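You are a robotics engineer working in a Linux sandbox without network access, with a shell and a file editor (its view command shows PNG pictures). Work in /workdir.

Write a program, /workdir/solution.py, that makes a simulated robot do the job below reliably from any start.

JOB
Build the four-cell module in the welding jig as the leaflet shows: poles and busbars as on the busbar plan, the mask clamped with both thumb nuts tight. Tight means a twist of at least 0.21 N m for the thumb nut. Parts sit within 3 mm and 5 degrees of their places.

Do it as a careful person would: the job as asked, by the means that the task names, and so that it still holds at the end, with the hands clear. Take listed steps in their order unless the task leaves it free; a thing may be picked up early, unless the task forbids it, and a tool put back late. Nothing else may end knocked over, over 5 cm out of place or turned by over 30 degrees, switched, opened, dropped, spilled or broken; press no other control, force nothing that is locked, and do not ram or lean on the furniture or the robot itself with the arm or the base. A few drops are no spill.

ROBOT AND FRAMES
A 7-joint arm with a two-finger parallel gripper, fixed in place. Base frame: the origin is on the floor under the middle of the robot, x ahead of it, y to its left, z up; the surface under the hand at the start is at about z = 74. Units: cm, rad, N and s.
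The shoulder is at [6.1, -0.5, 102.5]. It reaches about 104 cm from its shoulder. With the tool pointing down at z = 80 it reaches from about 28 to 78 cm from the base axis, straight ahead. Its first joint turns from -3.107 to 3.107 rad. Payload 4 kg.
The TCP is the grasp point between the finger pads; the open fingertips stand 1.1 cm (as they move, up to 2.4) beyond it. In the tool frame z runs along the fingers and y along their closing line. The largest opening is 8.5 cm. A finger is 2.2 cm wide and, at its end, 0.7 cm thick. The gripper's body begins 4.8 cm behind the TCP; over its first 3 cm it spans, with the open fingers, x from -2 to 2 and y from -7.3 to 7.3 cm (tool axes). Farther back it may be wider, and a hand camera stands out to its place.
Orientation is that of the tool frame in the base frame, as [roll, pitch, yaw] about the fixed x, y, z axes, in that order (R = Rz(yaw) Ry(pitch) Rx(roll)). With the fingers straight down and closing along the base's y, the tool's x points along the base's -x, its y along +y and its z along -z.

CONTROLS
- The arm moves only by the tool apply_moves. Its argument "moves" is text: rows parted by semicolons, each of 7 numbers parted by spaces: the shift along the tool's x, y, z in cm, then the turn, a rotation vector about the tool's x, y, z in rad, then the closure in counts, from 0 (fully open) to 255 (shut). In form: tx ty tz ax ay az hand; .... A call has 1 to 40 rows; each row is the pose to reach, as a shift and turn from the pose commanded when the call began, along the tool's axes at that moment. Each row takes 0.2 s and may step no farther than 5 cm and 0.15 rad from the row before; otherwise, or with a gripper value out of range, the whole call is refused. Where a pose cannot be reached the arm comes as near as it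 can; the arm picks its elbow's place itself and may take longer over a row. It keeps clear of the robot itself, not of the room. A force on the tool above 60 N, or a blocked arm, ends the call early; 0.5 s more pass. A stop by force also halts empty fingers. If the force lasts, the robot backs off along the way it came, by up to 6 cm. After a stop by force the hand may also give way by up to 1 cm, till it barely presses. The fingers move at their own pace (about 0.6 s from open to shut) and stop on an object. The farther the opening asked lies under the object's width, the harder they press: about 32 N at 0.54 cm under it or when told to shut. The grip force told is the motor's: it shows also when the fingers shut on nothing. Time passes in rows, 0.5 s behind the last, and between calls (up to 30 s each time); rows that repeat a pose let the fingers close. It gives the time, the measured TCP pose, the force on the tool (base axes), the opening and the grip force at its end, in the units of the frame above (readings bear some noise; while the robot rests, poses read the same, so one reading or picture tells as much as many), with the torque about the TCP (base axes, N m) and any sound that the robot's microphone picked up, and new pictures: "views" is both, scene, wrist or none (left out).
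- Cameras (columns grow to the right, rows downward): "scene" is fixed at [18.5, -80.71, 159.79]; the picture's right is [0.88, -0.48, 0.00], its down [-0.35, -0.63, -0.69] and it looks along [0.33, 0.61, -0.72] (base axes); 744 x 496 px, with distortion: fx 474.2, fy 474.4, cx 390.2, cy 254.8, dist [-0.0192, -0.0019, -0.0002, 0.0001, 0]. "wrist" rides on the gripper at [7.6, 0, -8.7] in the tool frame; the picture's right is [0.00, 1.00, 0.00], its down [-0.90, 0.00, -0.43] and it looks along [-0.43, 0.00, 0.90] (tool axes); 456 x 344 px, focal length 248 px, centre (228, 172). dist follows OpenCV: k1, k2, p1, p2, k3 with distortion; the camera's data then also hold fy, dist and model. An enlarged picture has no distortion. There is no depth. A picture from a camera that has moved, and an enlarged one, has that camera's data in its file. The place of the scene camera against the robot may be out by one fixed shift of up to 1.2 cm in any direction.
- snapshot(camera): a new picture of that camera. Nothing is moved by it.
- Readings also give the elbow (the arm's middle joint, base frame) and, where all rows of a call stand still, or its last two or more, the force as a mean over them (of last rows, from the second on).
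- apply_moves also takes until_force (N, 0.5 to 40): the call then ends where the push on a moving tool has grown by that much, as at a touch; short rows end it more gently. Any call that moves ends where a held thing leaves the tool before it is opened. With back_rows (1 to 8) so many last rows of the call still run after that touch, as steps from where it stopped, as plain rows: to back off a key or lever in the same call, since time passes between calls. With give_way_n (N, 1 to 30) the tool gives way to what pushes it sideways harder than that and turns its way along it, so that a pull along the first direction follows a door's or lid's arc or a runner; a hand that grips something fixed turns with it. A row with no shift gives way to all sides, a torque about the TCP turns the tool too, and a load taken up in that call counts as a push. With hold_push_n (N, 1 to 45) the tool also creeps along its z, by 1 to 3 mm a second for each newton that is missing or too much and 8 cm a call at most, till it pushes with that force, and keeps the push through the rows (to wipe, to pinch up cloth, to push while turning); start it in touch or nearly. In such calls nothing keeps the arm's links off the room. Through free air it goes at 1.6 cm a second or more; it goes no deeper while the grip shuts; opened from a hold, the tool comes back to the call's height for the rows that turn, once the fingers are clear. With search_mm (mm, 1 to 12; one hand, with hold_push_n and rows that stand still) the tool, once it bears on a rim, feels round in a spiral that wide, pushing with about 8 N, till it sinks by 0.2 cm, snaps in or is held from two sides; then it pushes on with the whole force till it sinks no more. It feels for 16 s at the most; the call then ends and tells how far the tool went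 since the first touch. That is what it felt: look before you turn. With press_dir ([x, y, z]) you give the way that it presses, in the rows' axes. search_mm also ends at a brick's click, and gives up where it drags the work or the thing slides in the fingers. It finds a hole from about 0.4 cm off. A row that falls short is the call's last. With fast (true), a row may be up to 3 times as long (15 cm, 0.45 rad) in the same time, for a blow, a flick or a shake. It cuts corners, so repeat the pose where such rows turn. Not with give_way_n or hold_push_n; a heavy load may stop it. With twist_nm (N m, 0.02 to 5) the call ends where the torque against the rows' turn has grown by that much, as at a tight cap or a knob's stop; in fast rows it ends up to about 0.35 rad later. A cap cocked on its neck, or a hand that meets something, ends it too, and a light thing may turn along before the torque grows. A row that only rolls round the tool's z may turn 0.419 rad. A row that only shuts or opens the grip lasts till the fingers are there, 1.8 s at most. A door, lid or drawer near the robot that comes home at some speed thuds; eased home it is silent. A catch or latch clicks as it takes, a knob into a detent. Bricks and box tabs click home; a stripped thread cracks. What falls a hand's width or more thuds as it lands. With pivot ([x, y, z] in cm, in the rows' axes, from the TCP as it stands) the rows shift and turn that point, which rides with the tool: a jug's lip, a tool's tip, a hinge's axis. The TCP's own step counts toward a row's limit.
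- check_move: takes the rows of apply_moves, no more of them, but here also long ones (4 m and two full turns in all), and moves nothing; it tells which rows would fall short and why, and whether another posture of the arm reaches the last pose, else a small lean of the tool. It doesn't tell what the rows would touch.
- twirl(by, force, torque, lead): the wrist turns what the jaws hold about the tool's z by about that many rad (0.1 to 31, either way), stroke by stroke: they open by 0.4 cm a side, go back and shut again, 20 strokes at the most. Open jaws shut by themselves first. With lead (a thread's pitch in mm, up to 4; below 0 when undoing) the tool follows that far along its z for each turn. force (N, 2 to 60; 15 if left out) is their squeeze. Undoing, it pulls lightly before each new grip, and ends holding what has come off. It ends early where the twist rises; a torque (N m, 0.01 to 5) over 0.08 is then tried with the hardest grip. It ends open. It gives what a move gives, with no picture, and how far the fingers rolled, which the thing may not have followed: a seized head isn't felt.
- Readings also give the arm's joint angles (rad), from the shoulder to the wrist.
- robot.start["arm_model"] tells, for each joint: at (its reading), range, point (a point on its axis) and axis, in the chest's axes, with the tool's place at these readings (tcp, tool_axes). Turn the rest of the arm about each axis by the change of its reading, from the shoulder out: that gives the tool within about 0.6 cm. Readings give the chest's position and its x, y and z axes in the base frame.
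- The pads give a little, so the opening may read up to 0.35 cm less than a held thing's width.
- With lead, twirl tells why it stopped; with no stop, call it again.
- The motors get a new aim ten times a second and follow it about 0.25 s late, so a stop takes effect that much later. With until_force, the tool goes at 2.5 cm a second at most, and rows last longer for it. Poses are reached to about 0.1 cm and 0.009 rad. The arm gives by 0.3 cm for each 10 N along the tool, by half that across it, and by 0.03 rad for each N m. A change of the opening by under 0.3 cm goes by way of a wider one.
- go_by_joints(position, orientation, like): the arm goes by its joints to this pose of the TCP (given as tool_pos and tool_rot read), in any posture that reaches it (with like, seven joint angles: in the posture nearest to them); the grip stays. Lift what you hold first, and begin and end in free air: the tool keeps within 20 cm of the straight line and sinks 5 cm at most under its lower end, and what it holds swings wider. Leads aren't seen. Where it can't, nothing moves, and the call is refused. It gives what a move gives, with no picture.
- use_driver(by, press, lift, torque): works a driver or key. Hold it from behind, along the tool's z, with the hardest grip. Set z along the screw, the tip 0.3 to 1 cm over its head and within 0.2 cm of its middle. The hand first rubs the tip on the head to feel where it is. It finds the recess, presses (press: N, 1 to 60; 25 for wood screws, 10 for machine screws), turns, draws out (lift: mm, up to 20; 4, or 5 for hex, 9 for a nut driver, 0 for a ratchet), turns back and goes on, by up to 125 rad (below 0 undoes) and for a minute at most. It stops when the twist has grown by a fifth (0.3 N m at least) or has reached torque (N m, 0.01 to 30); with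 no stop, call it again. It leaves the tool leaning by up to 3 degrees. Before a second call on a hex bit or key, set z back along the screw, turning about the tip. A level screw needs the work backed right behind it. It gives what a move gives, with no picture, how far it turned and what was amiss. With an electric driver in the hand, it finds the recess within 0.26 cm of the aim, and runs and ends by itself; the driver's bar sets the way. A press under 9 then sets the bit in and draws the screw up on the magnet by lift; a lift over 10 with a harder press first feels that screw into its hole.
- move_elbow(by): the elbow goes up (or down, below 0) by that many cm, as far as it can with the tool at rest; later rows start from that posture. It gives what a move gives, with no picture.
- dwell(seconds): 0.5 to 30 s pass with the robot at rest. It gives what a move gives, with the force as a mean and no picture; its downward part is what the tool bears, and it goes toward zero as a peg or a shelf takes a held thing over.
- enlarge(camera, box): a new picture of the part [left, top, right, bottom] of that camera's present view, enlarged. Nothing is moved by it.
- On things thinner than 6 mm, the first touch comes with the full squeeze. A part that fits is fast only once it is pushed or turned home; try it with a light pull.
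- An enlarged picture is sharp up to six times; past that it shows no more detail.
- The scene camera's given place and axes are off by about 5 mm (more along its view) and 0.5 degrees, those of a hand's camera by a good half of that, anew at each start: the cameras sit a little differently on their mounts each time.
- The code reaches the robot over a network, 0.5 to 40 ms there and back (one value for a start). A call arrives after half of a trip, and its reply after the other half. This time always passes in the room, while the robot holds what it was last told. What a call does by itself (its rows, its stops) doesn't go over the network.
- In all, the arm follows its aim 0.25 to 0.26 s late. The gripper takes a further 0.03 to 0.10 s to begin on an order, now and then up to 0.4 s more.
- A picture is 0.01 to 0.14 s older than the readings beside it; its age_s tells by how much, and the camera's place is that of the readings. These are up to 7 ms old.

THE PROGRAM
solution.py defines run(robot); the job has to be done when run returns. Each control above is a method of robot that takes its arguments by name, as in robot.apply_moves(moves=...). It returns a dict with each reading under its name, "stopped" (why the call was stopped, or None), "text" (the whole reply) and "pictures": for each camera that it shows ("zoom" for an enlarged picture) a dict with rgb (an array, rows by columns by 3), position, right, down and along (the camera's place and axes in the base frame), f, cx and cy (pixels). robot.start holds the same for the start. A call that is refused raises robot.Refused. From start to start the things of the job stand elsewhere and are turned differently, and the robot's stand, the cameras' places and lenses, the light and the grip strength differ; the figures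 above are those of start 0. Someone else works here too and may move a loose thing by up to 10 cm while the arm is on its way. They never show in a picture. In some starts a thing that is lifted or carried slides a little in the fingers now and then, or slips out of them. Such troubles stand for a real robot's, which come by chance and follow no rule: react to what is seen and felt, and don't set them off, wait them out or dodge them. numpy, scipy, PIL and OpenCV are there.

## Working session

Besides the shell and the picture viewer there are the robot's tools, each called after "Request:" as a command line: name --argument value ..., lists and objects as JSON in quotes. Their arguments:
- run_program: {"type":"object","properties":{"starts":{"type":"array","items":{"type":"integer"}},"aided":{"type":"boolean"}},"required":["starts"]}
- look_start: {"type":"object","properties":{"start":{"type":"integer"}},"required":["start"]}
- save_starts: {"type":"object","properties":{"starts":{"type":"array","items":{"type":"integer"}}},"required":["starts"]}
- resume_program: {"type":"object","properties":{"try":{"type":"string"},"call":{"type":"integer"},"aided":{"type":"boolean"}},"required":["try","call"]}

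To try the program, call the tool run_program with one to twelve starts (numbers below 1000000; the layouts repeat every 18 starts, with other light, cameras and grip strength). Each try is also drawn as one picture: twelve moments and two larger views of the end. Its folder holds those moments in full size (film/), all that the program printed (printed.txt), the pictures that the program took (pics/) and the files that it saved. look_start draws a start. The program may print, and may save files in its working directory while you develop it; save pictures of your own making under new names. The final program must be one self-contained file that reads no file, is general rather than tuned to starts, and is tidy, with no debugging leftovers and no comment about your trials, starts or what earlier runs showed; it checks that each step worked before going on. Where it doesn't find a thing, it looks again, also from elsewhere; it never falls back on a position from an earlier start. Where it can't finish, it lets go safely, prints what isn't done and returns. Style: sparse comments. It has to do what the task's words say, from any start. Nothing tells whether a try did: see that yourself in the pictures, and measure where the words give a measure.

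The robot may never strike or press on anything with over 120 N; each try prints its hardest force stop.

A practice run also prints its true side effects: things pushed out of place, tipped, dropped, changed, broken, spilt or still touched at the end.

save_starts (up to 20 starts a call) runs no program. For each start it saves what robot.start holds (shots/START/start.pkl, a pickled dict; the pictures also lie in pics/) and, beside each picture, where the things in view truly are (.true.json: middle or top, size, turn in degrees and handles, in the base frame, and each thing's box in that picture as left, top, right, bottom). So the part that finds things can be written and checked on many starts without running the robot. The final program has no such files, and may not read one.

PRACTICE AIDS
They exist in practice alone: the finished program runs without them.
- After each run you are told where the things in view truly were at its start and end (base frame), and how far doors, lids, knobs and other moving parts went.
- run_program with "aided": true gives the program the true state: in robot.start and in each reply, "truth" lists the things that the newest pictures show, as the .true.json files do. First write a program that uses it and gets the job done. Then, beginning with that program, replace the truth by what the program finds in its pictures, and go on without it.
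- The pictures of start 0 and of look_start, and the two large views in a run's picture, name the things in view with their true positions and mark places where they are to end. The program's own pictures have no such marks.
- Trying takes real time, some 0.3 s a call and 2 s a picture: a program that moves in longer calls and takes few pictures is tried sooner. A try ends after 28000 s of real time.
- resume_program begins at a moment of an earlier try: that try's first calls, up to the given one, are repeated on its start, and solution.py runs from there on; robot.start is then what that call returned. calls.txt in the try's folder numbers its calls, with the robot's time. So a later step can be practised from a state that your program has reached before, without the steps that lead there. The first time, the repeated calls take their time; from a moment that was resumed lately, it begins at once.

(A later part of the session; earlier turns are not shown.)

```bash
cd /workdir/dev; cat c_vision.py d_shapes.py
```

```text
# ---------------------------------------------------------------- pictures and shapes

class View:
    """One wrist picture. `fix` is the camera's true pose against the one it reports."""

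    fix = np.eye(4)
    gain = np.ones(3)

    def __init__(self, picture, opening):
        self.rgb = picture["rgb"]
        self.f = picture["f"]
        self.centre = np.array([picture["cx"], picture["cy"]]) - 0.5
        self.size = np.array(self.rgb.shape[1::-1])
        self.reported = pose(picture["position"], axes(picture["along"], np.array(picture["down"])))
        self.tool = self.reported @ inv(CAMERA_MOUNT)
        self.opening = opening
        self.cache = {}

    @property
    def pose(self):
        return self.reported @ View.fix

    @property
    def eye(self):
        return self.pose[:3, 3]

    def project(self, points):
        local = apply(inv(self.pose), points)
        depth = np.maximum(local[..., 2], 1e-3)
        return local[..., :2] / depth[..., None] * self.f + self.centre, depth

    def rays(self, pixels):
        flat = (np.asarray(pixels, float) - self.centre) / self.f
        return unit(np.concatenate([flat, np.ones_like(flat[..., :1])], -1)) @ self.pose[:3, :3].T

    def on_level(self, pixels, height):
        rays = self.rays(pixels)
        return self.eye + rays * ((height - self.eye[2]) / np.minimum(rays[..., 2], -1e-3))[..., None]

    def inside(self, pixels, border=2):
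        return np.all((pixels >= border) & (pixels <= self.size - 1 - border), axis=-1)

    def smooth(self):
        if "smooth" not in self.cache:
            self.cache["smooth"] = cv2.GaussianBlur(16 * np.sqrt(self.rgb.astype(np.float32) + 4), (0, 0), 0.7)
        return self.cache["smooth"]


def sample(image, pixels):
    """Bilinear values of an image at an array of pixel positions."""
    flat = pixels.reshape(-1, 2).astype(np.float32)
    padded = np.zeros((-(-max(len(flat), 1) // 256) * 256, 2), np.float32)
    padded[:len(flat)] = flat
    values = cv2.remap(image, padded.reshape(-1, 256, 2), None, cv2.INTER_LINEAR, borderMode=cv2.BORDER_REPLICATE)
    return values.reshape((-1,) + image.shape[2:])[:len(flat)].reshape(pixels.shape[:-1] + image.shape[2:])


class Shape:
    """A thing's edges, its solid blocks and its coloured faces, in its own frame."""

    def __init__(self, name, step=0.4):
        self.name, self.step = name, step
        self.rows, self.blocks, self.spots = [], [], []

    def add(self, points, tangents, a, b, radius, weight, side=0):
        count = len(points)
        columns = [np.broadcast_to(v, (count, 3)) for v in (points, tangents, a, b)]
        self.rows.append(np.hstack(columns + [np.tile([radius, weight, side], (count, 1))]))

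    def spread(self, p, q, margin):
        p, q = np.asarray(p, float), np.asarray(q, float)
        length = np.linalg.norm(q - p)
        count = max(1, int(length / self.step + 0.37))
        marks = margin + (np.arange(count) + 0.5) / count * (length - 2 * margin)
        return p + marks[:, None] * unit(q - p), unit(q - p)

    def line(self, p, q, a, b=None, radius=0.0, weight=1.0):
        """An edge between faces with normals a and b, or a painted line on face a."""
        self.add(*self.spread(p, q, radius), a, a if b is None else b, radius, weight)

    def ring(self, centre, radius, normal=EZ, wall=0, count=12, weight=1.0):
        """A circle on a face: the rim of a boss (wall 1), of a hole (-1) or a painted one."""
        out = np.array([heading(2 * PI * (i + 0.5) / count) for i in range(count)])
        self.add(centre + radius * out, np.cross(EZ, out), normal, wall * out if wall else normal, 0, weight)

    def sides(self, p, q, radius, weight=1.0):
        """The two outlines of a round bar."""
        for side in (1, -1):
            self.add(*self.spread(p, q, 0), EZ, EZ, radius, weight, side)

    def block(self, low, high, round_=False):
        low, high = np.minimum(low, high), np.maximum(low, high)
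        self.blocks.append(np.r_[(low + high) / 2, (high - low) / 2, round_])

    def box(self, low, high, radius=0.0, weight=1.0, bottom=True):
        self.block(low, high)
        corners = np.sort([low, high], axis=0)
        for k, i, j in itertools.product(range(3), (0, 1), (0, 1)):
            m, n = (k + 1) % 3, (k + 2) % 3
            p = corners[0].copy()
            p[m], p[n] = corners[i, m], corners[j, n]
            q = p.copy()
            q[k] = corners[1, k]
            a, b = np.eye(3)[m] * (2 * i - 1), np.eye(3)[n] * (2 * j - 1)
            if bottom or min(a[2], b[2]) > -1:
                self.line(p, q, a, b, radius, weight)

    def rod(self, x, y, low, high, radius, weight=1.0, cap=1.0):
        self.block([x - radius, y - radius, low], [x + radius, y + radius, high], True)
        if weight:
            self.sides([x, y, low], [x, y, high], radius, weight)
        if cap:
            self.ring(np.array([x, y, high]), radius, EZ, 1, weight=cap)

    def paint(self, colour, low, high, normal, step=0.6):
        ranges = [a + (np.arange(n) + 0.5) / n * (b - a)
                  for a, b in zip(low, high) for n in [max(1, round(abs(b - a) / step))]]
        points = np.array(list(itertools.product(*ranges)))
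        self.spots.append(np.hstack([points, np.tile(np.r_[normal, colour], (len(points), 1))]))

    def done(self):
        self.rows = np.vstack(self.rows) if self.rows else np.zeros((0, 15))
        self.spots = np.vstack(self.spots) if self.spots else np.zeros((0, 7))
        self.blocks = np.array(self.blocks)
        self.halves = self.blocks[:, 3:6] * (1 - self.blocks[:, 6:] * [0.18, 0.18, 0])
        self.low = (self.blocks[:, :3] - self.blocks[:, 3:6]).min(0)
        self.high = (self.blocks[:, :3] + self.blocks[:, 3:6]).max(0)
        self.middle = (self.low + self.high) / 2
        self.radius = np.linalg.norm(self.high - self.low) / 2
        return self


class Body:
    """A shape at a pose: in the base frame, or in the tool frame while it is held."""

    def __init__(self, shape, T, held=False):
        self.shape, self.T, self.held = shape, T, held
        self.score = 0.0

    def seen_from(self, view):
        return view.tool @ self.T if self.held else self.T

    @property
    def middle(self):
        return apply(self.T, self.shape.middle)


def clearance(shape, poses, bodies, cap=3.0):
    """For each pose of the shape, its gap to the nearest of the bodies (below zero where they overlap)."""
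    poses = np.reshape(poses, (-1, 4, 4))
    result = np.full(len(poses), float(cap))
    halves = shape.halves
    middles = poses[:, :3, :3] @ shape.middle + poses[:, :3, 3]
    for body in bodies:
        spans = np.linalg.norm(middles - body.middle, axis=1)
        near = np.flatnonzero(spans < shape.radius + body.shape.radius + cap)
        if not len(near):
            continue
        local = inv(body.T) @ poses[near]
        centres = shape.blocks[:, :3] @ local[:, :3, :3].transpose(0, 2, 1) + local[:, None, :3, 3]
        extents = halves @ np.abs(local[:, :3, :3]).transpose(0, 2, 1)
        apart = centres[:, :, None] - body.shape.blocks[:, :3]
        gaps = (np.abs(apart) - extents[:, :, None] - body.shape.halves).max(3)
        p, i, k = np.nonzero(gaps < cap)
        R, t, a, b = local[p, :3, :3], apart[p, i, k], body.shape.halves[k], halves[i]
        Q = np.abs(R)
        faces = np.abs(np.einsum("ni,nij->nj", t, R)) - np.einsum("ni,nij->nj", a, Q) - b
        one, two = [1, 2, 0], [2, 0, 1]
        edges = (np.abs(t[:, two, None] * R[:, one] - t[:, one, None] * R[:, two])
                 - a[:, one, None] * Q[:, two] - a[:, two, None] * Q[:, one]
                 - b[:, None, one] * Q[:, :, two] - b[:, None, two] * Q[:, :, one])
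        edges = np.where(Q < 0.999, edges / np.sqrt(np.maximum(1 - Q * Q, 1e-6)), -np.inf)
        np.minimum.at(result, near[p], np.maximum(gaps[p, i, k], np.maximum(faces.max(1), edges.max((1, 2)))))
    return result


def lowest(shape, T):
    return np.min(apply(T, shape.blocks[:, :3])[:, 2] - shape.blocks[:, 3:6] @ np.abs(T[2, :3]))


def blocked(points, eye, shape, T, grow):
    """Which points the shape hides from the eye."""
    back = inv(T)
    start, end = apply(back, points), apply(back, eye)
    hidden = np.zeros(len(points), bool)
    way = end - start
    share = np.clip(np.sum((shape.middle - start) * way, 1) / np.sum(way * way, 1), 0, 1)
    near = np.linalg.norm(start + share[:, None] * way - shape.middle, axis=1) < shape.radius + abs(grow) * 2
    if not near.any():
        return hidden
    way = way[near]
    skip = (0.04 + 2.5 * max(grow, 0)) / np.linalg.norm(way, axis=1)[:, None]
    way = np.where(np.abs(way) < 1e-9, 1e-9, way)[:, None]
    start = start[near, None] - shape.blocks[:, :3]
    half = np.maximum(shape.blocks[:, 3:6] + grow, 1e-3)
    a, b = (-half - start) / way, (half - start) / way
    enter, leave = np.minimum(a, b).max(2), np.maximum(a, b).min(2)
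    rods = shape.blocks[:, 6] > 0
    if rods.any():
        s, w = start[:, rods, :2], way[..., :2]
        ww = np.sum(w * w, 2)
        mid = -np.sum(s * w, 2) / ww
        spare = mid ** 2 - (np.sum(s * s, 2) - half[rods, 0] ** 2) / ww
        chord = np.where(spare > 0, np.sqrt(np.abs(spare)), -1)
        enter[:, rods] = np.maximum(enter[:, rods], mid - chord)
        leave[:, rods] = np.minimum(leave[:, rods], mid + chord)
    hidden[near] = np.any(np.minimum(leave, 1) > np.maximum(enter, skip), axis=1)
    return hidden


def in_sight(points, view, others, own=None):
    """Which points lie in the picture and are hidden neither by the hand nor by the other bodies."""
    pixels, depth = view.project(points)
    clear = view.inside(pixels) & (depth > 2)
    screens = [(hand_shape(view.opening), view.tool, 0.05)]
    screens += [(body.shape, body.seen_from(view), -0.02 if body is own else 0.04) for body in others
                if body.shape not in (TABLE, WALL)]
    for shape, T, grow in screens:
        if clear.any():
            clear[clear] = ~blocked(points[clear], view.eye, shape, T, grow)
    return clear


def outline(shape, T, eye):
    """The shape's edge points as seen from the eye, in its own frame: points, tangents and weights."""
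    rows = shape.rows
    points, tangents, a, b = rows[:, 0:3], rows[:, 3:6], rows[:, 6:9], rows[:, 9:12]
    radius, weight, side = rows[:, 12:13], rows[:, 13], rows[:, 14:15]
    sight = unit(apply(inv(T), eye) - points)
    front_a, front_b = np.sum(a * sight, 1), np.sum(b * sight, 1)
    across = np.cross(tangents, sight)
    slant = np.linalg.norm(across, axis=1)
    across = unit(across)
    painted = np.sum(a * b, 1) > 0.99
    crease = (front_a > 0) & (front_b > 0) & ~painted
    out = np.where(crease[:, None], unit(a + b), across * np.sign(np.sum(across * (a + b), 1))[:, None])
    moved = np.where(side != 0, points + radius * side * across, points + radius * (out - a - b))
    shows = (side[:, 0] != 0) | (np.maximum(front_a, front_b) > 0.15)
    return moved, tangents, weight * shows * (slant > 0.2) * np.where(crease, 0.3, 1.0)


class Edges:
    """The steps in a picture that lie near a body's predicted edges."""

    def __init__(self, body, view, scene, reach):
        self.body, self.view = body, view
        T = body.seen_from(view)
        points, tangents, weight = outline(body.shape, T, view.eye)
        keep = weight > 0
        keep[keep] = in_sight(apply(T, points[keep]), view, [b for b in scene if b is not body] + [body], body)
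        self.index = np.flatnonzero(keep)
        self.points, self.weight = points[keep], weight[keep]
        self.count = len(self.points)
        if not self.count:
            return
        pixels, depth = view.project(apply(T, self.points))
        along = unit(view.project(apply(T, self.points + 0.01 * tangents[keep]))[0] - pixels)
        self.pixels, self.normal, self.scale = pixels, along[:, ::-1] * [1, -1], depth / view.f
        span = int(np.clip(reach / self.scale.min(), 2, 45)) + 2
        offsets = np.arange(-span, span + 1.0)
        grid = pixels[:, None] + offsets[:, None] * self.normal[:, None]
        profile = sum(sample(view.smooth(), grid + s * along[:, None]) for s in (-1.5, 0, 1.5)) / 3
        slope = np.linalg.norm(profile[:, 2:] - profile[:, :-2], axis=2) / 2
        left, mid, right = slope[:, :-2], slope[:, 1:-1], slope[:, 2:]
        place = offsets[2:-2] + 0.5 * (left - right) / np.minimum(left - 2 * mid + right, -1e-6)
        peak = (mid > left) & (mid >= right) & (mid > 2.0) & view.inside(grid[:, 2:-2], 1)
        peak &= np.abs(place) <= np.maximum(reach / self.scale, 2)[:, None]
        strength = np.where(peak, mid, 0)
        best = np.argsort(-strength, axis=1)[:, :4]
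        self.strength, self.place = (np.take_along_axis(v, best, 1) for v in (strength, place))
        self.trust = np.sqrt(self.strength / (self.strength[:, :1] + 1e-6)) * np.minimum(self.strength / 6, 1)

    def misses(self, tolerance):
        """World points, their distances (cm) from the likeliest steps, and how far these count."""
        world = apply(self.body.seen_from(self.view), self.points)
        moved = np.sum((self.view.project(world)[0] - self.pixels) * self.normal, 1)
        miss = (moved[:, None] - self.place) * self.scale[:, None]
        width = np.maximum(tolerance, 0.6 * self.scale)[:, None]
        liking = self.trust / (1 + (miss / width) ** 2)
        pick = np.argmax(liking, 1)[:, None]
        miss, liking = (np.take_along_axis(v, pick, 1)[:, 0] for v in (miss, liking))
        return world, miss, liking

    def pull(self, world):
        """Change of the miss for a shift of each world point."""
        camera = self.view.pose
        local = apply(inv(camera), world)
        tilt = -np.sum(self.normal * local[:, :2], 1) / local[:, 2]
        return np.column_stack([self.normal, tilt]) @ camera[:3, :3].T


FREE = np.array([2.0, 2.0, 2.0, 0.5, 0.5, 0.5])
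LEVEL = np.array([2.0, 2.0, 0.05, 0.001, 0.001, 0.5])
RESTING = np.array([2.0, 2.0, 0.01, 0.001, 0.001, 0.5])
MOUNT = np.array([0.3, 0.3, 0.3, 0.006, 0.006, 0.006])


def offset(T, origin, about):
    return np.r_[apply(T, about) - apply(origin, about), rotvec(T[:3, :3] @ origin[:3, :3].T)]


def fit(bodies, views, scene=(), reaches=(0.5, 0.25, 0.12), slack=FREE, anchors=None, calibrate=False):
    """Moves the bodies (and, to calibrate, the camera) till their edges lie on those in the pictures.

    `slack` is how far each of a pose's six numbers may be expected to lie from the anchor pose.
    Each body's score becomes the share of its edges that were found.
    """
    anchors = anchors or [body.T.copy() for body in bodies]
    size = 6 * len(bodies) + 6
    stiffness = np.r_[np.tile(slack, len(bodies)), MOUNT if calibrate else np.full(6, 1e-7)] ** -2.0
    found = []
    for reach in reaches:
        found = [(i, Edges(body, view, scene, reach)) for i, body in enumerate(bodies) for view in views]
        found = [(i, edges) for i, edges in found if edges.count]
        for tolerance in reach * np.array([0.7, 0.45, 0.3, 0.25]):
            drift = [offset(body.T, anchor, body.shape.middle) for body, anchor in zip(bodies, anchors)]
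            drift.append(offset(View.fix, np.eye(4), np.zeros(3)) * calibrate)
            H, g = np.diag(stiffness), stiffness * np.concatenate(drift)
            for i, edges in found:
                world, miss, liking = edges.misses(tolerance)
                pull, body, view = edges.pull(world), bodies[i], edges.view
                frame = view.tool[:3, :3] if body.held else np.eye(3)
                lever = world - apply(body.seen_from(view), body.shape.middle)
                J = np.zeros((edges.count, size))
                J[:, 6 * i:6 * i + 6] = np.hstack([pull @ frame, np.cross(lever, pull) @ frame])
                frame = view.reported[:3, :3]
                J[:, -6:] = -np.hstack([pull @ frame, np.cross(world - view.eye, pull) @ frame])
                weight = edges.weight * liking ** 2 / (0.06 ** 2 + edges.scale ** 2)
                H += J.T @ (J * weight[:, None])
                g += J.T @ (weight * miss)
            step = -np.linalg.solve(H, g).reshape(-1, 6)
            for body, change in zip(bodies, step):
                body.T = shifted(turned(body.T, change[3:], body.middle), change[:3])
            if calibrate:
                View.fix = pose(View.fix[:3, 3] + step[-1, :3], rot(step[-1, 3:]) @ View.fix[:3, :3])
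    for i, body in enumerate(bodies):
        mine = [edges for j, edges in found if j == i]
        body.evidence = sum(edges.weight.sum() for edges in mine)
        body.score = sum(edges.weight @ edges.misses(0.06)[2] for edges in mine) / (body.evidence + 3)
    return found



# ---------------------------------------------------------------- the things

GREEN, BLUE, RED, BLACK, CREAM, ORANGE, METAL, BRASS, COPPER, WHITE, HOLE, DARK, SHINY, EDGY, OPEN = range(15)
CELL_SEATS = (4.62, 1.54, -1.54, -4.62)
PLATE_SEATS = (7.22, -7.22)
SLOT_SEATS = (3.08, 0.0, -3.08)
POST_SEATS = (10.76, -10.76)
POLE_ROW = 1.6
WALL_TOP, STACK_TOP, BOSS_TOP, PIN_TOP, STUD_TOP = 4.44, 11.0, 11.4, 12.0, 14.95


@functools.cache
def gripper_shape(opening, whole):
    s = Shape("hand")
    tip, y = tip_reach(opening), opening / 2
    for k in (1, -1):
        s.block([-1.1, k * y, tip - 3.8], [1.1, k * (y + 0.7), tip])
        s.block([-0.8, k * y, tip - 3.8], [0.8, k * (y + 1.4), tip - 0.7])
        s.block([-1.6, k * (y + 0.2), tip - 7], [1.6, k * (y + 3.0), tip - 3.8])
    span = 6.3 + 0.14 * opening
    s.block([-2, -span, -9.6], [2, span, -4.8])
    if whole:
        s.block([-3.8, -4.2, -20], [3.8, 4.2, -7.8])
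        s.block([-5.7, -1.6, -12.4], [-3.7, 1.6, -8.5])
        s.block([3.7, -1.5, -13.3], [9.8, 1.5, -8.2])
        s.block([0, -4.6, -17.3], [7.7, 4.6, -13.3])
        s.block([-4.8, -4.8, -36], [4.8, 4.8, -20])
    return s.done()


def hand_shape(opening, whole=False):
    """The fingers and the palm; the whole hand also has the camera and the wrist."""
    return gripper_shape(round(float(opening), 1), whole)


def plain_shape(name, low, high):
    s = Shape(name)
    s.block(low, high)
    return s.done()


def jig_shape():
    s = Shape("jig", 0.5)
    s.box([-6.7, -13.4, -1.2], [5.0, 13.4, 0], 0.05, 0.5, bottom=False)
    s.paint(METAL, [-6, 10, 0], [4.5, 13, 0], EZ, 1.5)
    s.paint(METAL, [-6, -13, 0], [4.5, -10, 0], EZ, 1.5)
    s.paint(METAL, [-1.5, -7, 0], [1.5, 7, 0], EZ, 1.5)
    for x in (-6.34, -4.39):
        s.line([x, -6.16, 0], [x, 6.16, 0], EZ, weight=0.5)
    for y in (-6.16, 6.16):
        s.line([-6.34, y, 0], [-4.39, y, 0], EZ, weight=0.5)
    for k, y in enumerate(CELL_SEATS):
        s.paint(BLACK if k % 2 else RED, [-6.1, y - 1.3, 0], [-4.6, y + 1.3, 0], EZ)
    for k in (1, -1):
        s.block([k * 3.17, -9.43, 0], [k * 3.97, 9.43, WALL_TOP])
        s.block([-3.17, k * 8.49, 0], [3.17, k * 9.43, WALL_TOP])
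        s.paint(CREAM, [k * 3.5, -9, WALL_TOP], [k * 3.5, 9, WALL_TOP], EZ, 1)
        s.paint(CREAM, [-3, k * 8.96, WALL_TOP], [3, k * 8.96, WALL_TOP], EZ, 1)
        s.line([k * 3.97, -9.43, WALL_TOP], [k * 3.97, 9.43, WALL_TOP], EZ, k * EX, 0.1)
        s.line([-3.97, k * 9.43, WALL_TOP], [3.97, k * 9.43, WALL_TOP], EZ, k * EY, 0.1)
        s.line([-3.17, k * 8.49, WALL_TOP], [3.17, k * 8.49, WALL_TOP], EZ, -k * EY, 0.1)
        for m in (1, -1):
            s.line([k * 3.97, m * 9.43, 0], [k * 3.97, m * 9.43, WALL_TOP], k * EX, m * EY, 0.1)
            s.line([k * 3.17, m * 5.95, WALL_TOP], [k * 3.17, m * 8.49, WALL_TOP], EZ, -k * EX, 0.1)
            for near, far in ((0.22, 2.86), (3.3, 5.95)):
                s.block([k * 2.77, m * near, 0], [k * 3.17, m * far, WALL_TOP])
                s.line([k * 2.77, m * near, WALL_TOP], [k * 2.77, m * far, WALL_TOP], EZ, -k * EX, 0.08)
                s.line([k * 2.77, m * near, 0], [k * 2.77, m * near, WALL_TOP], -k * EX, -m * EY, 0.06, 0.5)
                s.line([k * 2.77, m * far, 0], [k * 2.77, m * far, WALL_TOP], -k * EX, m * EY, 0.06, 0.5)
        s.rod(0, k * POST_SEATS[0], 0, 12.5, 0.88, 0.7)
        s.rod(0, k * POST_SEATS[0], 12.5, STUD_TOP, 0.375)
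    return s.done()


def rack_shape():
    s = Shape("rack", 1.0)
    s.box([-10.98, -11.48, -0.8], [10.98, 11.48, 0], 0.15, bottom=False)
    s.paint(METAL, [-10.5, -11, 0], [10.5, 11, 0], EZ, 2.5)
    pockets = [(-6, y, 1.42) for y in (-7.5, -2.5, 2.5, 7.5)] + [(6, y, 1.27) for y in (3.5, 8.5)]
    for x, y, half in pockets + [(6, y, 0.2) for y in (-1.3, -5.1, -8.9)]:
        for k in (1, -1):
            s.box([x - 2.38, y + k * half, 0], [x + 2.38, y + k * (half + 0.5), 2.2], 0.05, 0.2, bottom=False)
    return s.done()


PEDESTALS = ((-4, 7.5), (-4, 0), (-4, -7.5), (-9, 7.5), (-9, 0))


def tray_shape():
    s = Shape("tray", 1.0)
    s.box([-13.48, -12.48, -0.8], [13.48, 12.48, 0], 0.15, bottom=False)
    s.paint(METAL, [-13, -12, 0], [13, 12, 0], EZ, 2.5)
    for x, y in PEDESTALS:
        s.block([x - 0.7, y - 1.8, 0], [x + 0.7, y + 1.8, 1.0])
    return s.done()


def sign_shape(name, width, height):
    """A board that leans back by 30 degrees: x runs up its face from the lower edge, z out of it."""
    s = Shape(name, 1.2)
    y = width / 2
    s.block([0, -y, -8], [height, y, 0])
    s.line([0, -y, 0], [0, y, 0], EZ, -EX)
    s.paint(WHITE, [0.6, -y, 0], [0.6, y, 0], EZ, 3)
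    s.paint(GREEN, [-1.2, -y, 1.2], [-1.2, y, 1.2], EZ, 3)
    for k in (1, -1):
        s.line([0, k * y, 0], [height, k * y, 0], EZ, k * EY)
        s.paint(WHITE, [0, k * (y - 0.6), 0], [height, k * (y - 0.6), 0], EZ, 2)
        s.paint(GREEN, [-1, k * (y + 1.2), 0], [7, k * (y + 1.2), 0], EZ, 0.8)
    return s.done()


def upright_shape(name, thickness, width, height, colour, radius):
    s = Shape(name)
    x, y = thickness / 2, width / 2
    s.box([-x, -y, 0], [x, y, height], radius)
    for k in (1, -1):
        s.paint(colour, [k * x, 0.2 - y, 0.2], [k * x, y - 0.2, height - 0.2], k * EX, 1.8)
        if thickness > 1:
            s.paint(colour, [0.2 - x, k * y, 0.2], [x - 0.2, k * y, height - 2], k * EY, 1.3)
            s.rod(0, k * POLE_ROW, height, BOSS_TOP, 0.54, 0, 0.5)
            s.rod(0, k * POLE_ROW, BOSS_TOP, PIN_TOP, 0.25, 0.5, 0)
    return s


def cell_shape():
    s = upright_shape("cell", 2.7, 5.4, STACK_TOP, BLUE, 0.17)
    s.line([-1.23, 0.48, STACK_TOP], [1.23, 0.48, STACK_TOP], EZ)
    s.paint(BLUE, [-1.1, -2.5, 0], [1.1, 2.5, 0], -EZ, 1.3)
    for k in (1, -1):
        s.paint(RED, [k * 0.9, 0.6, STACK_TOP], [k * 0.9, 2.5, STACK_TOP], EZ)
    s.paint(RED, [-0.7, 2.7, 9.7], [0.7, 2.7, 10.5], EY)
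    return s.done()


def plate_shape():
    s = upright_shape("end plate", 2.4, 6.2, STACK_TOP, BLACK, 0.12)
    s.paint(BLACK, [-1, -2.9, 0], [1, 2.9, 0], -EZ, 1.3)
    s.paint(BLACK, [-1, -0.8, STACK_TOP], [1, 0.8, STACK_TOP], EZ, 0.9)
    for k, normal in itertools.product((1, -1), (EZ, EX, -EX)):
        s.paint(BRASS, [0, k * POLE_ROW - 0.3, 11.35], [0, k * POLE_ROW + 0.3, 11.35], normal, 0.3)
    return s.done()


def separator_shape():
    s = upright_shape("separator", 0.3, 6.2, 9.8, CREAM, 0.03)
    s.paint(CREAM, [0, -3, 9.8], [0, 3, 9.8], EZ, 1.5)
    for k in (1, -1):
        s.paint(CREAM, [0, k * 3.1, 4.5], [0, k * 3.1, 9.6], k * EY, 1.7)
    return s.done()


def pole_places():
    return [np.array([x, y, 0]) for x in CELL_SEATS + PLATE_SEATS for y in (POLE_ROW, -POLE_ROW)]


def cover_shape():
    s = Shape("cover")
    s.box([-8.4, -2.7, 0], [8.4, 2.7, 0.4], 0.02)
    for z, normal in ((0.4, EZ), (0, -EZ)):
        for place in pole_places():
            s.ring(place + z * EZ, 0.65, normal, -1, 8)
        s.paint(ORANGE, [-8.4, -0.6, z], [8.4, 0.6, z], normal, 0.8)
        for y in (-2.45, 2.45):
            s.paint(ORANGE, [-8.4, y, z], [8.4, y, z], normal, 1.5)
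    return s.done()


def mask_shape():
    s = Shape("mask")
    s.box([-12.2, -2.7, 1.3], [12.2, 2.7, 1.9], 0.02)
    s.block([-7.8, -2.15, 0], [7.8, 2.15, 1.3])
    for place in pole_places():
        s.ring(place + 1.9 * EZ, 0.4, EZ, -1, 8)
        s.paint(HOLE, place + 1.9 * EZ, place + 1.9 * EZ, EZ)
    for x in POST_SEATS:
        s.ring(np.array([x, 0, 1.9]), 0.43, EZ, -1, 10)
    for k in (1, -1):
        s.paint(METAL, [0, -0.8, 1.9], [k * 9.6, 0.8, 1.9], EZ, 1.6)
        s.paint(METAL, [k * 8.5, -2.7, 1.9], [k * 12.2, 2.7, 1.9], EZ, 2.4)
    return s.done()


def busbar_shape(name, length, span, colour, sleeve):
    s = Shape(name, 0.25)
    s.box([-length / 2, -0.9, 0], [length / 2, 0.9, 0.15], 0.02)
    s.block([-0.445, -0.9, 0.15], [0.445, 0.9, 1.1])
    for k in (1, -1):
        for z, normal in ((0.15, EZ), (0, -EZ)):
            s.ring(np.array([k * span, 0, z]), 0.36, normal, -1, 10)
            for y in (-0.62, 0.62):
                s.paint(colour, [k * 0.6, y, z], [k * length / 2, y, z], normal, 0.5)
        s.line([k * 0.445, -0.9, 1.13], [k * 0.445, 0.9, 1.13], EZ, k * EX, 0.44)
        s.paint(sleeve, [k * 0.445, -0.8, 0.3], [k * 0.445, 0.8, 0.8], k * EX, 0.4)
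        arch = [(0.445, 0.15), (0.445, 0.69), (0.36, 0.95), (0.15, 1.11), (-0.15, 1.11), (-0.36, 0.95),
                (-0.445, 0.69), (-0.445, 0.15)]
        for (x0, z0), (x1, z1) in zip(arch, arch[1:]):
            s.line([x0, k * 0.9, z0], [x1, k * 0.9, z1], k * EY, unit([z1 - z0, 0, x0 - x1]), weight=0.7)
    s.paint(sleeve, [-0.3, -0.8, 1.1], [0.3, 0.8, 1.1], EZ, 0.35)
    return s.done()


def nut_shape():
    """A knurled head on a narrow collar."""
    s = Shape("thumb nut", 0.25)
    s.rod(0, 0, 0.6, 1.68, 1.37, 1, 0)
    s.rod(0, 0, 0, 0.6, 0.89, 1, 0)
    s.ring(1.68 * EZ, 1.32, EZ, 1, 24)
    s.ring(0.6 * EZ, 1.36, -EZ, 1, 24)
    s.ring(0 * EZ, 0.89, -EZ, 1, 18)
    for z, normal in ((1.68, EZ), (0, -EZ)):
        s.ring(z * EZ, 0.42, normal, -1, 12)
    for out in (heading(k * PI / 4) for k in range(8)):
        for place, normal in ((0.9 * out + 1.68 * EZ, EZ), (0.66 * out, -EZ), (1.37 * out + 1.14 * EZ, out)):
            s.paint(BRASS, place, place, normal)
    return s.done()


TABLE, DOT = plain_shape("table", [-100, -120, -20], [100, 120, 0]), plain_shape("dot", [-0.01] * 3, [0.01] * 3)
WALL = plain_shape("wall", [-150, 0, -80], [150, 20, 150])
JIG, RACK, TRAY = jig_shape(), rack_shape(), tray_shape()
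LEAFLET, PLAN = sign_shape("leaflet", 42, 30), sign_shape("plan", 30, 21.2)
CELL, PLATE, SEPARATOR = cell_shape(), plate_shape(), separator_shape()
COVER, MASK, NUT = cover_shape(), mask_shape(), nut_shape()
LINK = busbar_shape("link busbar", 4.68, 1.54, SHINY, SHINY)
RED_BAR = busbar_shape("red end busbar", 4.15, 1.3, COPPER, RED)
BLACK_BAR = busbar_shape("black end busbar", 4.15, 1.3, COPPER, DARK)
BUSBARS = (RED_BAR, BLACK_BAR, LINK)
STOCK = {CELL: 4, PLATE: 2, COVER: 1, SEPARATOR: 3, MASK: 1, NUT: 2, RED_BAR: 1, BLACK_BAR: 1, LINK: 3}
```

```bash
cd /workdir/dev; cat e_find.py
```

```text
# ---------------------------------------------------------------- finding things

TABLE_COLOUR = np.array([81.5, 118, 100])
GOOD_FIT = 0.42
HALF_TURN = pose(rotation=rot(PI * EZ))
UPRIGHT, ON_FACE, ON_EDGE, LEANING = (rot(v) for v in (0 * EZ, PI / 2 * EY, PI / 2 * EX, -PI / 3 * EY))
ROLLED = [UPRIGHT, rot(0.85 * EX), ON_EDGE, rot(PI * EX)]
ASKEW = [rot(angle * axis) for axis in (EX, EY) for angle in (0.3, 0.6, 0.95, 1.28)]
END_OVER_END = pose(STACK_TOP * EZ, rot(PI * EX))
TWINS = {JIG: [HALF_TURN], PLATE: [END_OVER_END], CELL: [HALF_TURN, END_OVER_END, END_OVER_END @ HALF_TURN]}

# How to look for a shape: the colour at its middle, the ways it may rest, the heights above the table that it
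# may rest at, and the steps of the search in place and in yaw.
Look = collections.namedtuple("Look", "colour rests levels step yaw_step")
LOOKS = {
    JIG: Look(None, [UPRIGHT], (0,), 2, 0.15),
    RACK: Look(METAL, [UPRIGHT], (0,), 2, 0.1),
    TRAY: Look(METAL, [UPRIGHT], (0,), 2, 0.1),
    LEAFLET: Look(None, [LEANING], (-3.6,), 1.6, 0.08),
    PLAN: Look(None, [LEANING], (-3.6,), 1.6, 0.1),
    CELL: Look(BLUE, [UPRIGHT, ON_FACE, ON_EDGE], (0, 1), 1, 0.26),
    PLATE: Look(BLACK, [UPRIGHT, ON_FACE, ON_EDGE], (0, 1), 1, 0.26),
    SEPARATOR: Look(CREAM, [UPRIGHT, ON_FACE], (0, 0.8), 1, 0.2),
    COVER: Look(ORANGE, [UPRIGHT], (0.4, 1.8), 1, 0.1),
    MASK: Look(METAL, [UPRIGHT], (0.6,), 1, 0.07),
    NUT: Look(BRASS, ROLLED, (0, 0.8), 0.7, 0.5),
    LINK: Look(EDGY, ROLLED, (0, 0.8, 1.8), 0.5, 0.26),
    RED_BAR: Look(COPPER, ROLLED, (0, 0.8, 1.8), 0.5, 0.26),
    BLACK_BAR: Look(COPPER, ROLLED, (0, 0.8, 1.8), 0.5, 0.26),
}


def balance(views):
    """Takes the green of the table as the reference for all colours."""
    pixels = np.vstack([view.rgb[::4, ::4].reshape(-1, 3) for view in views]).astype(float)
    red, green, blue = pixels.T
    table = (green > 1.2 * red) & (green > 1.05 * blue) & (green > 40)
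    if table.sum() < 500:
        raise Trouble("the table is not in sight")
    View.gain = TABLE_COLOUR / np.median(pixels[table], axis=0)


def ramp(value, zero, one):
    return np.clip((value - zero) / (one - zero), 0, 1)


def colour_maps(view):
    """For each colour how well each pixel matches it; the layer OPEN tells where the hand is not in the way."""
    if "colours" not in view.cache:
        rgb = (cv2.GaussianBlur(view.rgb, (0, 0), 0.5) * View.gain).astype(np.float32)
        light = rgb.max(2)
        warm, cool = (np.log((rgb[..., k] + 8) / (rgb[..., 1] + 8)) for k in (0, 2))
        grey = ramp(np.abs(warm), 0.16, 0.08)
        glare = ramp(view.rgb[..., 0].astype(np.float32), 205, 235)
        maps = [None] * (OPEN + 1)
        maps[GREEN] = ramp(warm, -0.15, -0.25) * ramp(cool, 0.06, -0.02)
        maps[BLUE] = ramp(cool, 0.08, 0.2) * ramp(warm, -0.15, -0.3)
        maps[RED] = ramp(warm, 0.22, 0.4) * ramp(cool / np.maximum(warm, 0.1), -0.6, -0.35)
        maps[BLACK] = ramp(light, 100, 55) * ramp(warm, -0.27, -0.16) * ramp(warm, 0.45, 0.25) * ramp(cool, 0.2, 0.1)
        maps[CREAM] = grey * ramp(cool, -0.025, -0.055) * ramp(cool, -0.26, -0.18) * ramp(light, 40, 65)
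        maps[ORANGE] = ramp(warm, 0.25, 0.4) * ramp(cool, -0.15, -0.3)
        maps[METAL] = grey * ramp(np.abs(cool), 0.12, 0.06) * ramp(light, 45, 80)
        maps[BRASS] = ramp(cool, -0.2, -0.36) * ramp(warm, -0.25, -0.1) * ramp(warm / np.minimum(cool, -0.1), -0.75, -0.5)
        maps[BRASS] = np.maximum(maps[BRASS], 0.5 * glare * ramp(warm, 0.2, 0.1))
        maps[COPPER] = np.maximum(ramp(warm, 0.08, 0.2) * ramp(cool, -0.03, -0.12), 0.8 * glare * ramp(cool, 0.08, 0.02))
        maps[WHITE] = grey * ramp(np.abs(cool + 0.03), 0.16, 0.1) * ramp(light, 90, 130)
        maps[HOLE] = ramp(light / cv2.dilate(light, np.ones((7, 7), np.uint8)), 0.85, 0.6)
        maps[DARK] = ramp(light, 150, 90) * ramp(np.abs(warm), 0.3, 0.2)
        maps[SHINY] = np.maximum(maps[METAL], 0.7 * maps[GREEN])
        steps = cv2.morphologyEx(view.smooth(), cv2.MORPH_GRADIENT, np.ones((7, 7), np.uint8))
        maps[EDGY] = ramp(steps.max(2), 10, 30)
        grid = np.stack(np.meshgrid(*(np.arange(2, n, 4.0) for n in view.size)), -1)
        far = view.eye + 30 * view.rays(grid.reshape(-1, 2))
        free = ~blocked(far, view.eye, hand_shape(view.opening), view.tool, 0.1).reshape(grid.shape[:2])
        maps[OPEN] = cv2.resize(free.astype(np.float32), tuple(view.size), interpolation=cv2.INTER_NEAREST)
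        view.cache["colours"] = np.round(255 * np.stack(maps)).astype(np.uint8).reshape(len(maps), -1)
    return view.cache["colours"]


def edge_maps(view, blur):
    """The picture's edges as doubled-angle vectors, spread by so many pixels."""
    if "edges" not in view.cache:
        dx, dy = (cv2.Sobel(view.smooth(), cv2.CV_32F, k, 1 - k, scale=1 / 8) for k in (1, 0))
        doubled = np.sum(dx * dx - dy * dy, 2) + 2j * np.sum(dx * dy, 2)
        strength = np.sqrt(np.abs(doubled)).astype(np.float32)
        angle = np.angle(doubled) / 2
        grid = np.stack(np.meshgrid(*(np.arange(n) for n in view.size)), -1)
        step = np.stack([np.cos(angle), np.sin(angle)], -1)
        crest = (strength >= sample(strength, grid + step)) & (strength > sample(strength, grid - step))
        view.cache["edges"] = (crest * ramp(strength, 1.5, 6) * np.exp(2j * angle)).astype(np.complex64)
    if blur not in view.cache:
        pair = view.cache["edges"].view(np.float32).reshape(view.size[1], view.size[0], 2)
        view.cache[blur] = (cv2.GaussianBlur(pair, (0, 0), blur) * (2.5 * blur)).view(np.complex64).ravel()
    return view.cache[blur]


def look_up(view, local):
    """Flat pixel indices of points in the camera's frame, and how far each can be seen."""
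    scale = np.float32(view.f) / np.maximum(local[..., 2], 1)
    u, v = (np.floor(local[..., k] * scale + np.float32(view.centre[k] + 0.5)).astype(np.int32) for k in (0, 1))
    inside = (u >= 0) & (u < view.size[0]) & (v >= 0) & (v < view.size[1]) & (local[..., 2] > 3)
    index = (v * view.size[0] + u) * inside
    return index, inside & (colour_maps(view)[OPEN][index] > 0)


def votes(points, views, colour, screens=()):
    """The share of views in which each point shows that colour."""
    total, count = 0, 0.5
    for view in views:
        index, seen = look_up(view, apply(inv(view.pose), points))
        for body in screens:
            seen[seen] = ~blocked(points[seen], view.eye, body.shape, body.T, 0.0)
        total, count = total + seen * (colour_maps(view)[colour][index] / 255), count + seen
    return total / count


def thinned(rows, count):
    return rows[np.random.default_rng(0).permutation(len(rows))[:count]].astype(np.float32)


def rate(shape, poses, views, spread, count=60):
    """How well the shape, at each of many poses, explains the colours and the edges in the views."""
    spots = thinned(shape.spots, count)
    rows = thinned(shape.rows[(shape.rows[:, 13] >= 0.5) & (shape.rows[:, 14] == 0)], count)
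    corners = rows[:, :3] - 0.3 * rows[:, 12:13] * (rows[:, 6:9] + rows[:, 9:12])
    colours = spots[:, 6].astype(int)
    sums = np.zeros((4, len(poses)))
    for view in views:
        local = (inv(view.pose) @ poses).astype(np.float32)
        middle = local[:, :3, :3] @ shape.middle + local[:, :3, 3]
        near = np.all(np.abs(middle[:, :2]) < middle[:, 2:] * view.size / 2 / view.f + shape.radius * 0.6, axis=1)
        if not near.any():
            continue
        R, t = local[near, :3, :3].transpose(0, 2, 1), local[near, None, :3, 3]
        eye = -np.einsum("nij,nj->ni", R, t[:, 0])
        distance = np.linalg.norm(middle[near], axis=1)[:, None].astype(np.float32)

        def facing(points, normals):
            return (eye @ normals.T - np.sum(points * normals, 1)) / distance

        index, seen = look_up(view, spots[:, :3] @ R + t)
        weight = seen * ramp(facing(spots[:, :3], spots[:, 3:6]), 0.05, 0.4)
        sums[0, near] += np.sum(weight * colour_maps(view)[colours, index], 1) / 255
        sums[1, near] += weight.sum(1)

        points, tangents = corners @ R + t, rows[:, 3:6] @ R
        index, seen = look_up(view, points)
        a, b = facing(corners, rows[:, 6:9]), facing(corners, rows[:, 9:12])
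        crease = (np.minimum(a, b) > 0) & (np.sum(rows[:, 6:9] * rows[:, 9:12], 1) < 0.9)
        weight = seen * (np.maximum(a, b) > 0.1) * np.where(crease, np.float32(0.3), np.float32(1))
        along = tangents[..., :2] * points[..., 2:] - points[..., :2] * tangents[..., 2:]
        along = along[..., 0] - 1j * along[..., 1]
        blur = float(np.clip(np.round(spread * view.f / np.median(distance)), 1, 9))
        match = -(edge_maps(view, blur)[index] * along ** 2).real / (np.abs(along) ** 2 + 1e-6)
        sums[2, near] += np.sum(weight * np.clip(match, 0, 1), 1)
        sums[3, near] += weight.sum(1)
    return sums[0] / (sums[1] + 0.1 * len(spots)), sums[2] / (sums[3] + 0.1 * len(rows))


def merit(shape, poses, views, spread, count=60):
    colour, edges = rate(shape, poses, views, spread, count)
    return colour * (0.15 + edges)


def placed(shape, middles, rotations):
    poses = np.tile(np.eye(4), (len(middles), 1, 1))
    poses[:, :3, :3] = rotations
    poses[:, :3, 3] = middles - poses[:, :3, :3] @ shape.middle
    return poses


def climb(shape, T, views, sizes, rounds=5):
    """Improves a pose by trying random changes of shrinking size."""
    random = np.random.default_rng(1)
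    for shrink in 0.68 ** np.arange(rounds):
        change = random.normal(size=(90, 6)) * sizes * shrink
        change[0] = 0
        poses = placed(shape, apply(T, shape.middle) + change[:, :3],
                       Rotation.from_rotvec(change[:, 3:]).as_matrix() @ T[:3, :3])
        scores = merit(shape, poses, views, 0.6 * sizes[0] * shrink ** 0.5, 110)
        best = np.argsort(-scores)[:6]
        T = placed(shape, apply(T, shape.middle) + change[best, :3].mean(0, keepdims=True),
                   rot(change[best, 3:].mean(0)) @ T[:3, :3])[0]
    return T, scores[best].mean()


def colour_share(body, views, scene):
    """How much of what should be seen of the body shows its colours."""
    spots = body.shape.spots
    total, count = 0.0, 0.5 + 0.02 * len(spots)
    for view in views:
        T = body.seen_from(view)
        points, normals = apply(T, spots[:, :3]), spots[:, 3:6] @ T[:3, :3].T
        weight = ramp(np.sum(unit(view.eye - points) * normals, 1), 0.05, 0.4)
        weight *= in_sight(points, view, [other for other in scene if other is not body])
        index = look_up(view, apply(inv(view.pose), points))[0]
        total += weight @ colour_maps(view)[spots[:, 6].astype(int), index] / 255
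        count += weight.sum()
    return total / count


def settle(body, views, scene, reaches=(0.5, 0.25, 0.12), slack=FREE):
    """Fits the body's edges, level if that does as well; its score then also reflects its colours."""
    shape = body.shape
    fit([body], views, scene, reaches, slack)
    twins = [body] + [Body(shape, body.T @ twin) for twin in TWINS.get(shape, ()) if (body.T @ twin)[2, 2] > -0.9]
    if len(twins) > 1:
        best = max(twins, key=lambda twin: colour_share(twin, views, [other for other in scene if other is not body]))
        if best is not body:
            body.T = best.T
            fit([body], views, scene, reaches[1:], slack)
    if shape is NUT:
        for centre in (0.84, 1.14):
            twin = Body(NUT, body.T @ pose(2 * centre * EZ, rot(PI * EX)))
            fit([twin], views, [other for other in scene if other is not body], reaches, FREE)
            if twin.score > body.score + 0.04:
                body.T, body.score = twin.T, twin.score
                break
    k = np.argmax(np.abs(body.T[2, :3]))
    tilt = aligning(body.T[:3, k] * np.sign(body.T[2, k]), EZ)
    if np.linalg.norm(tilt) < min(0.9 / shape.radius, 0.4):
        slotted = (shape, k) == (SEPARATOR, 2)
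        level = Body(shape, turned(body.T, tilt * (not slotted), body.middle))
        tops = [other.T[2, 3] + rise for other in scene if other.shape in (TABLE, JIG, RACK, TRAY)
                for rise in ((0, 1) if other.shape is TRAY else (0,))]
        drop = min([top - lowest(shape, level.T) for top in tops] + [1], key=abs)
        borne = abs(drop) < 0.45 and shape in STOCK
        level.T[2, 3] += drop * (abs(drop) < 0.45)
        fit([level], views, [other for other in scene if other is not body], reaches[1:],
            (RESTING if borne else LEVEL) + slotted * np.array([0, 0, 0, 0.06, 0.06, 0]))
        if level.score > body.score - (0.07 if borne else 0.04):
            body.T, body.score = level.T, level.score
    share = colour_share(body, views, scene)
    if shape in (RED_BAR, BLACK_BAR):
        rival = Body(BLACK_BAR if shape is RED_BAR else RED_BAR, body.T)
        fits = share > colour_share(rival, views, [other for other in scene if other is not body])
        share = max(share, 0.35) * fits
    body.score *= share ** 0.5


def slid_poses(shape, T, view, square):
    """The likeliest poses, in the tool frame, of a part that may have slid or swung between the pads."""
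    pads = (tip_reach(view.opening) - 1) * EZ
    rolls = (0,) if square else np.arange(-3, 4) * 0.08
    swung = [turned(turned(T, roll * EX, pads), pitch * EY, pads) for pitch in np.arange(-12, 13) * 0.06 for roll in rolls]
    shifts = np.array(list(itertools.product(np.arange(-5, 6) * 0.3, [0], np.arange(-3, 12) * 0.3)))
    poses = np.repeat(swung, len(shifts), 0)
    poses[:, :3, 3] += np.tile(shifts, (len(swung), 1))
    poses = poses[np.argsort(-merit(shape, view.tool @ poses, [view], 0.2, 120))[:200]]
    best = []
    for P in poses:
        if len(best) < 4 and all(np.dot(gap(P, other), (1, 4)) > 0.7 for other in best):
            best.append(P)
    return best


def levelled(T, height=None):
    """The nearest upright pose."""
    position = T[:3, 3] if height is None else [T[0, 3], T[1, 3], height]
    return pose(position, rot(aligning(T[:3, 2], EZ)) @ T[:3, :3])


def skyline(places, ground, bodies):
    """How high above the table the bodies stand at each place."""
    heights = np.zeros(len(places))
    for body in bodies:
        blocks, up = body.shape.blocks, body.T[2, :3] + 1e-9
        start = apply(inv(body.T), np.column_stack([places, np.full(len(places), ground)]))[:, None] - blocks[:, :3]
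        a, b = (-blocks[:, 3:6] - start) / up, (blocks[:, 3:6] - start) / up
        enter, leave = np.minimum(a, b).max(2), np.maximum(a, b).min(2)
        heights = np.maximum(heights, np.max(leave * (enter < leave), axis=1))
    return heights


def seed_poses(shape, views, places, ground, obstacles, tumbled):
    """Likely poses of the shape, the likeliest first. One that has tumbled may lean, or lie on top of things."""
    look = LOOKS[shape]
    parts = [body for body in obstacles if body.shape in STOCK]
    ways = list(itertools.product(look.rests, look.levels))
    if tumbled:
        tops = skyline(places, ground, obstacles)
        ways = list(itertools.product(ASKEW + [rot(2.7 * EY)] * (shape in BUSBARS), (0.4,)))
        ways += itertools.product(look.rests + ASKEW[::2], [np.where(tops > 1.1, tops, -10)])
    seeds = []
    for rest, level in ways:
        span = 0.7 if rest is LEANING else PI / 2 if rest is UPRIGHT else PI
        yaws = Rotation.from_rotvec(np.arange(-span, span - 0.01, look.yaw_step)[:, None] * EZ).as_matrix()
        height = ground + level + np.abs(rest[2]) @ (shape.high - shape.low) / 2
        middles = np.column_stack([places, np.broadcast_to(height, len(places))])
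        middles = middles[middles[:, 2] > ground - 3]
        dots = placed(DOT, middles, UPRIGHT)
        middles = middles[(clearance(DOT, dots, obstacles, 0) > -0.5) & (clearance(DOT, dots, parts, 1) > 0.2)]
        if look.colour is not None:
            around = [0.9 * heading(k * PI / 4) - 0.3 * EZ for k in range(8)] if look.colour == COPPER else [0]
            vote = np.max([votes(middles + step, views, look.colour, parts) for step in around], axis=0)
            keep = np.argsort(-vote)[:4000 if look.colour in (METAL, EDGY) else 700]
            middles = middles[keep[vote[keep] > (0.1 if look.colour == BLUE else 0.3)]]
        seeds.append(placed(shape, np.repeat(middles, len(yaws), 0), np.tile(yaws @ rest, (len(middles), 1, 1))))
    seeds = np.concatenate(seeds)
    for count, keep in ((20, 10000), (70, 2500)):
        scores = np.concatenate([merit(shape, part, views, 0.6 * look.step, count)
                                 for part in np.array_split(seeds, len(seeds) // 5000 + 1)])
        seeds = seeds[np.argsort(-scores)[:keep]]
    return seeds[clearance(shape, seeds, obstacles, 0) > -0.5 - 0.5 * look.step]


def overlaps(body, others):
    thickness = np.min(body.shape.high - body.shape.low)
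    return any(clearance(body.shape, body.T, [other])[0] < -min(0.5, thickness / 3 if other.shape is body.shape else 1)
               for other in others)


def seek(shape, count, views, places, ground, scene, good=GOOD_FIT, tumbled=False, doubts=()):
    """Up to so many bodies of this shape, with their middles near some of the places (x, y).

    Where a part was looked for in vain before (`doubts`), it takes a clearer fit.
    """
    step, yaw_step = LOOKS[shape].step, LOOKS[shape].yaw_step
    obstacles = [body for body in scene if body.shape is not TABLE]
    seeds = seed_poses(shape, views, places, ground, obstacles, tumbled)
    tilt = 0.02 if step > 1 else 0.1 if tumbled else 0.07
    sizes = np.r_[0.6 * step, 0.6 * step, 0.3, tilt, tilt, 0.5 * yaw_step]
    found, tried = [], []
    while len(found) < count:
        climbed = []
        while len(seeds) and len(climbed) < 10:
            climbed.append(climb(shape, seeds[0], views, sizes))
            middles = seeds[:, :3, :3] @ shape.middle + seeds[:, :3, 3]
            alike = np.abs(np.einsum("nij,ij->nj", seeds[:, :3, :3], seeds[0, :3, :3]))[:, 2 * (shape is NUT):].min(1) > 0.85
            seeds = seeds[(np.linalg.norm(middles - middles[0], axis=1) > 2.2 * step) | ~alike]
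        for T, _ in sorted(climbed, key=lambda pair: -pair[1])[:5]:
            tried.append(Body(shape, T))
            settle(tried[-1], views, scene + found, (0.6 * step, 0.3 * step, 0.12))
            if any(doubt.shape is shape and np.linalg.norm(doubt.middle - tried[-1].middle) < 1.5 for doubt in doubts):
                tried[-1].score -= 0.12
        tried = [body for body in tried if body.score > good and not overlaps(body, obstacles + found)]
        if not tried:
            return found and found + seek(shape, count - len(found), views, places, ground, scene + found, good,
                                          tumbled, doubts)
        found.append(max(tried, key=lambda body: body.score))
        tried.remove(found[-1])
        seeds = seeds[clearance(shape, seeds, found[-1:], 0) > -0.1]
    return found
```

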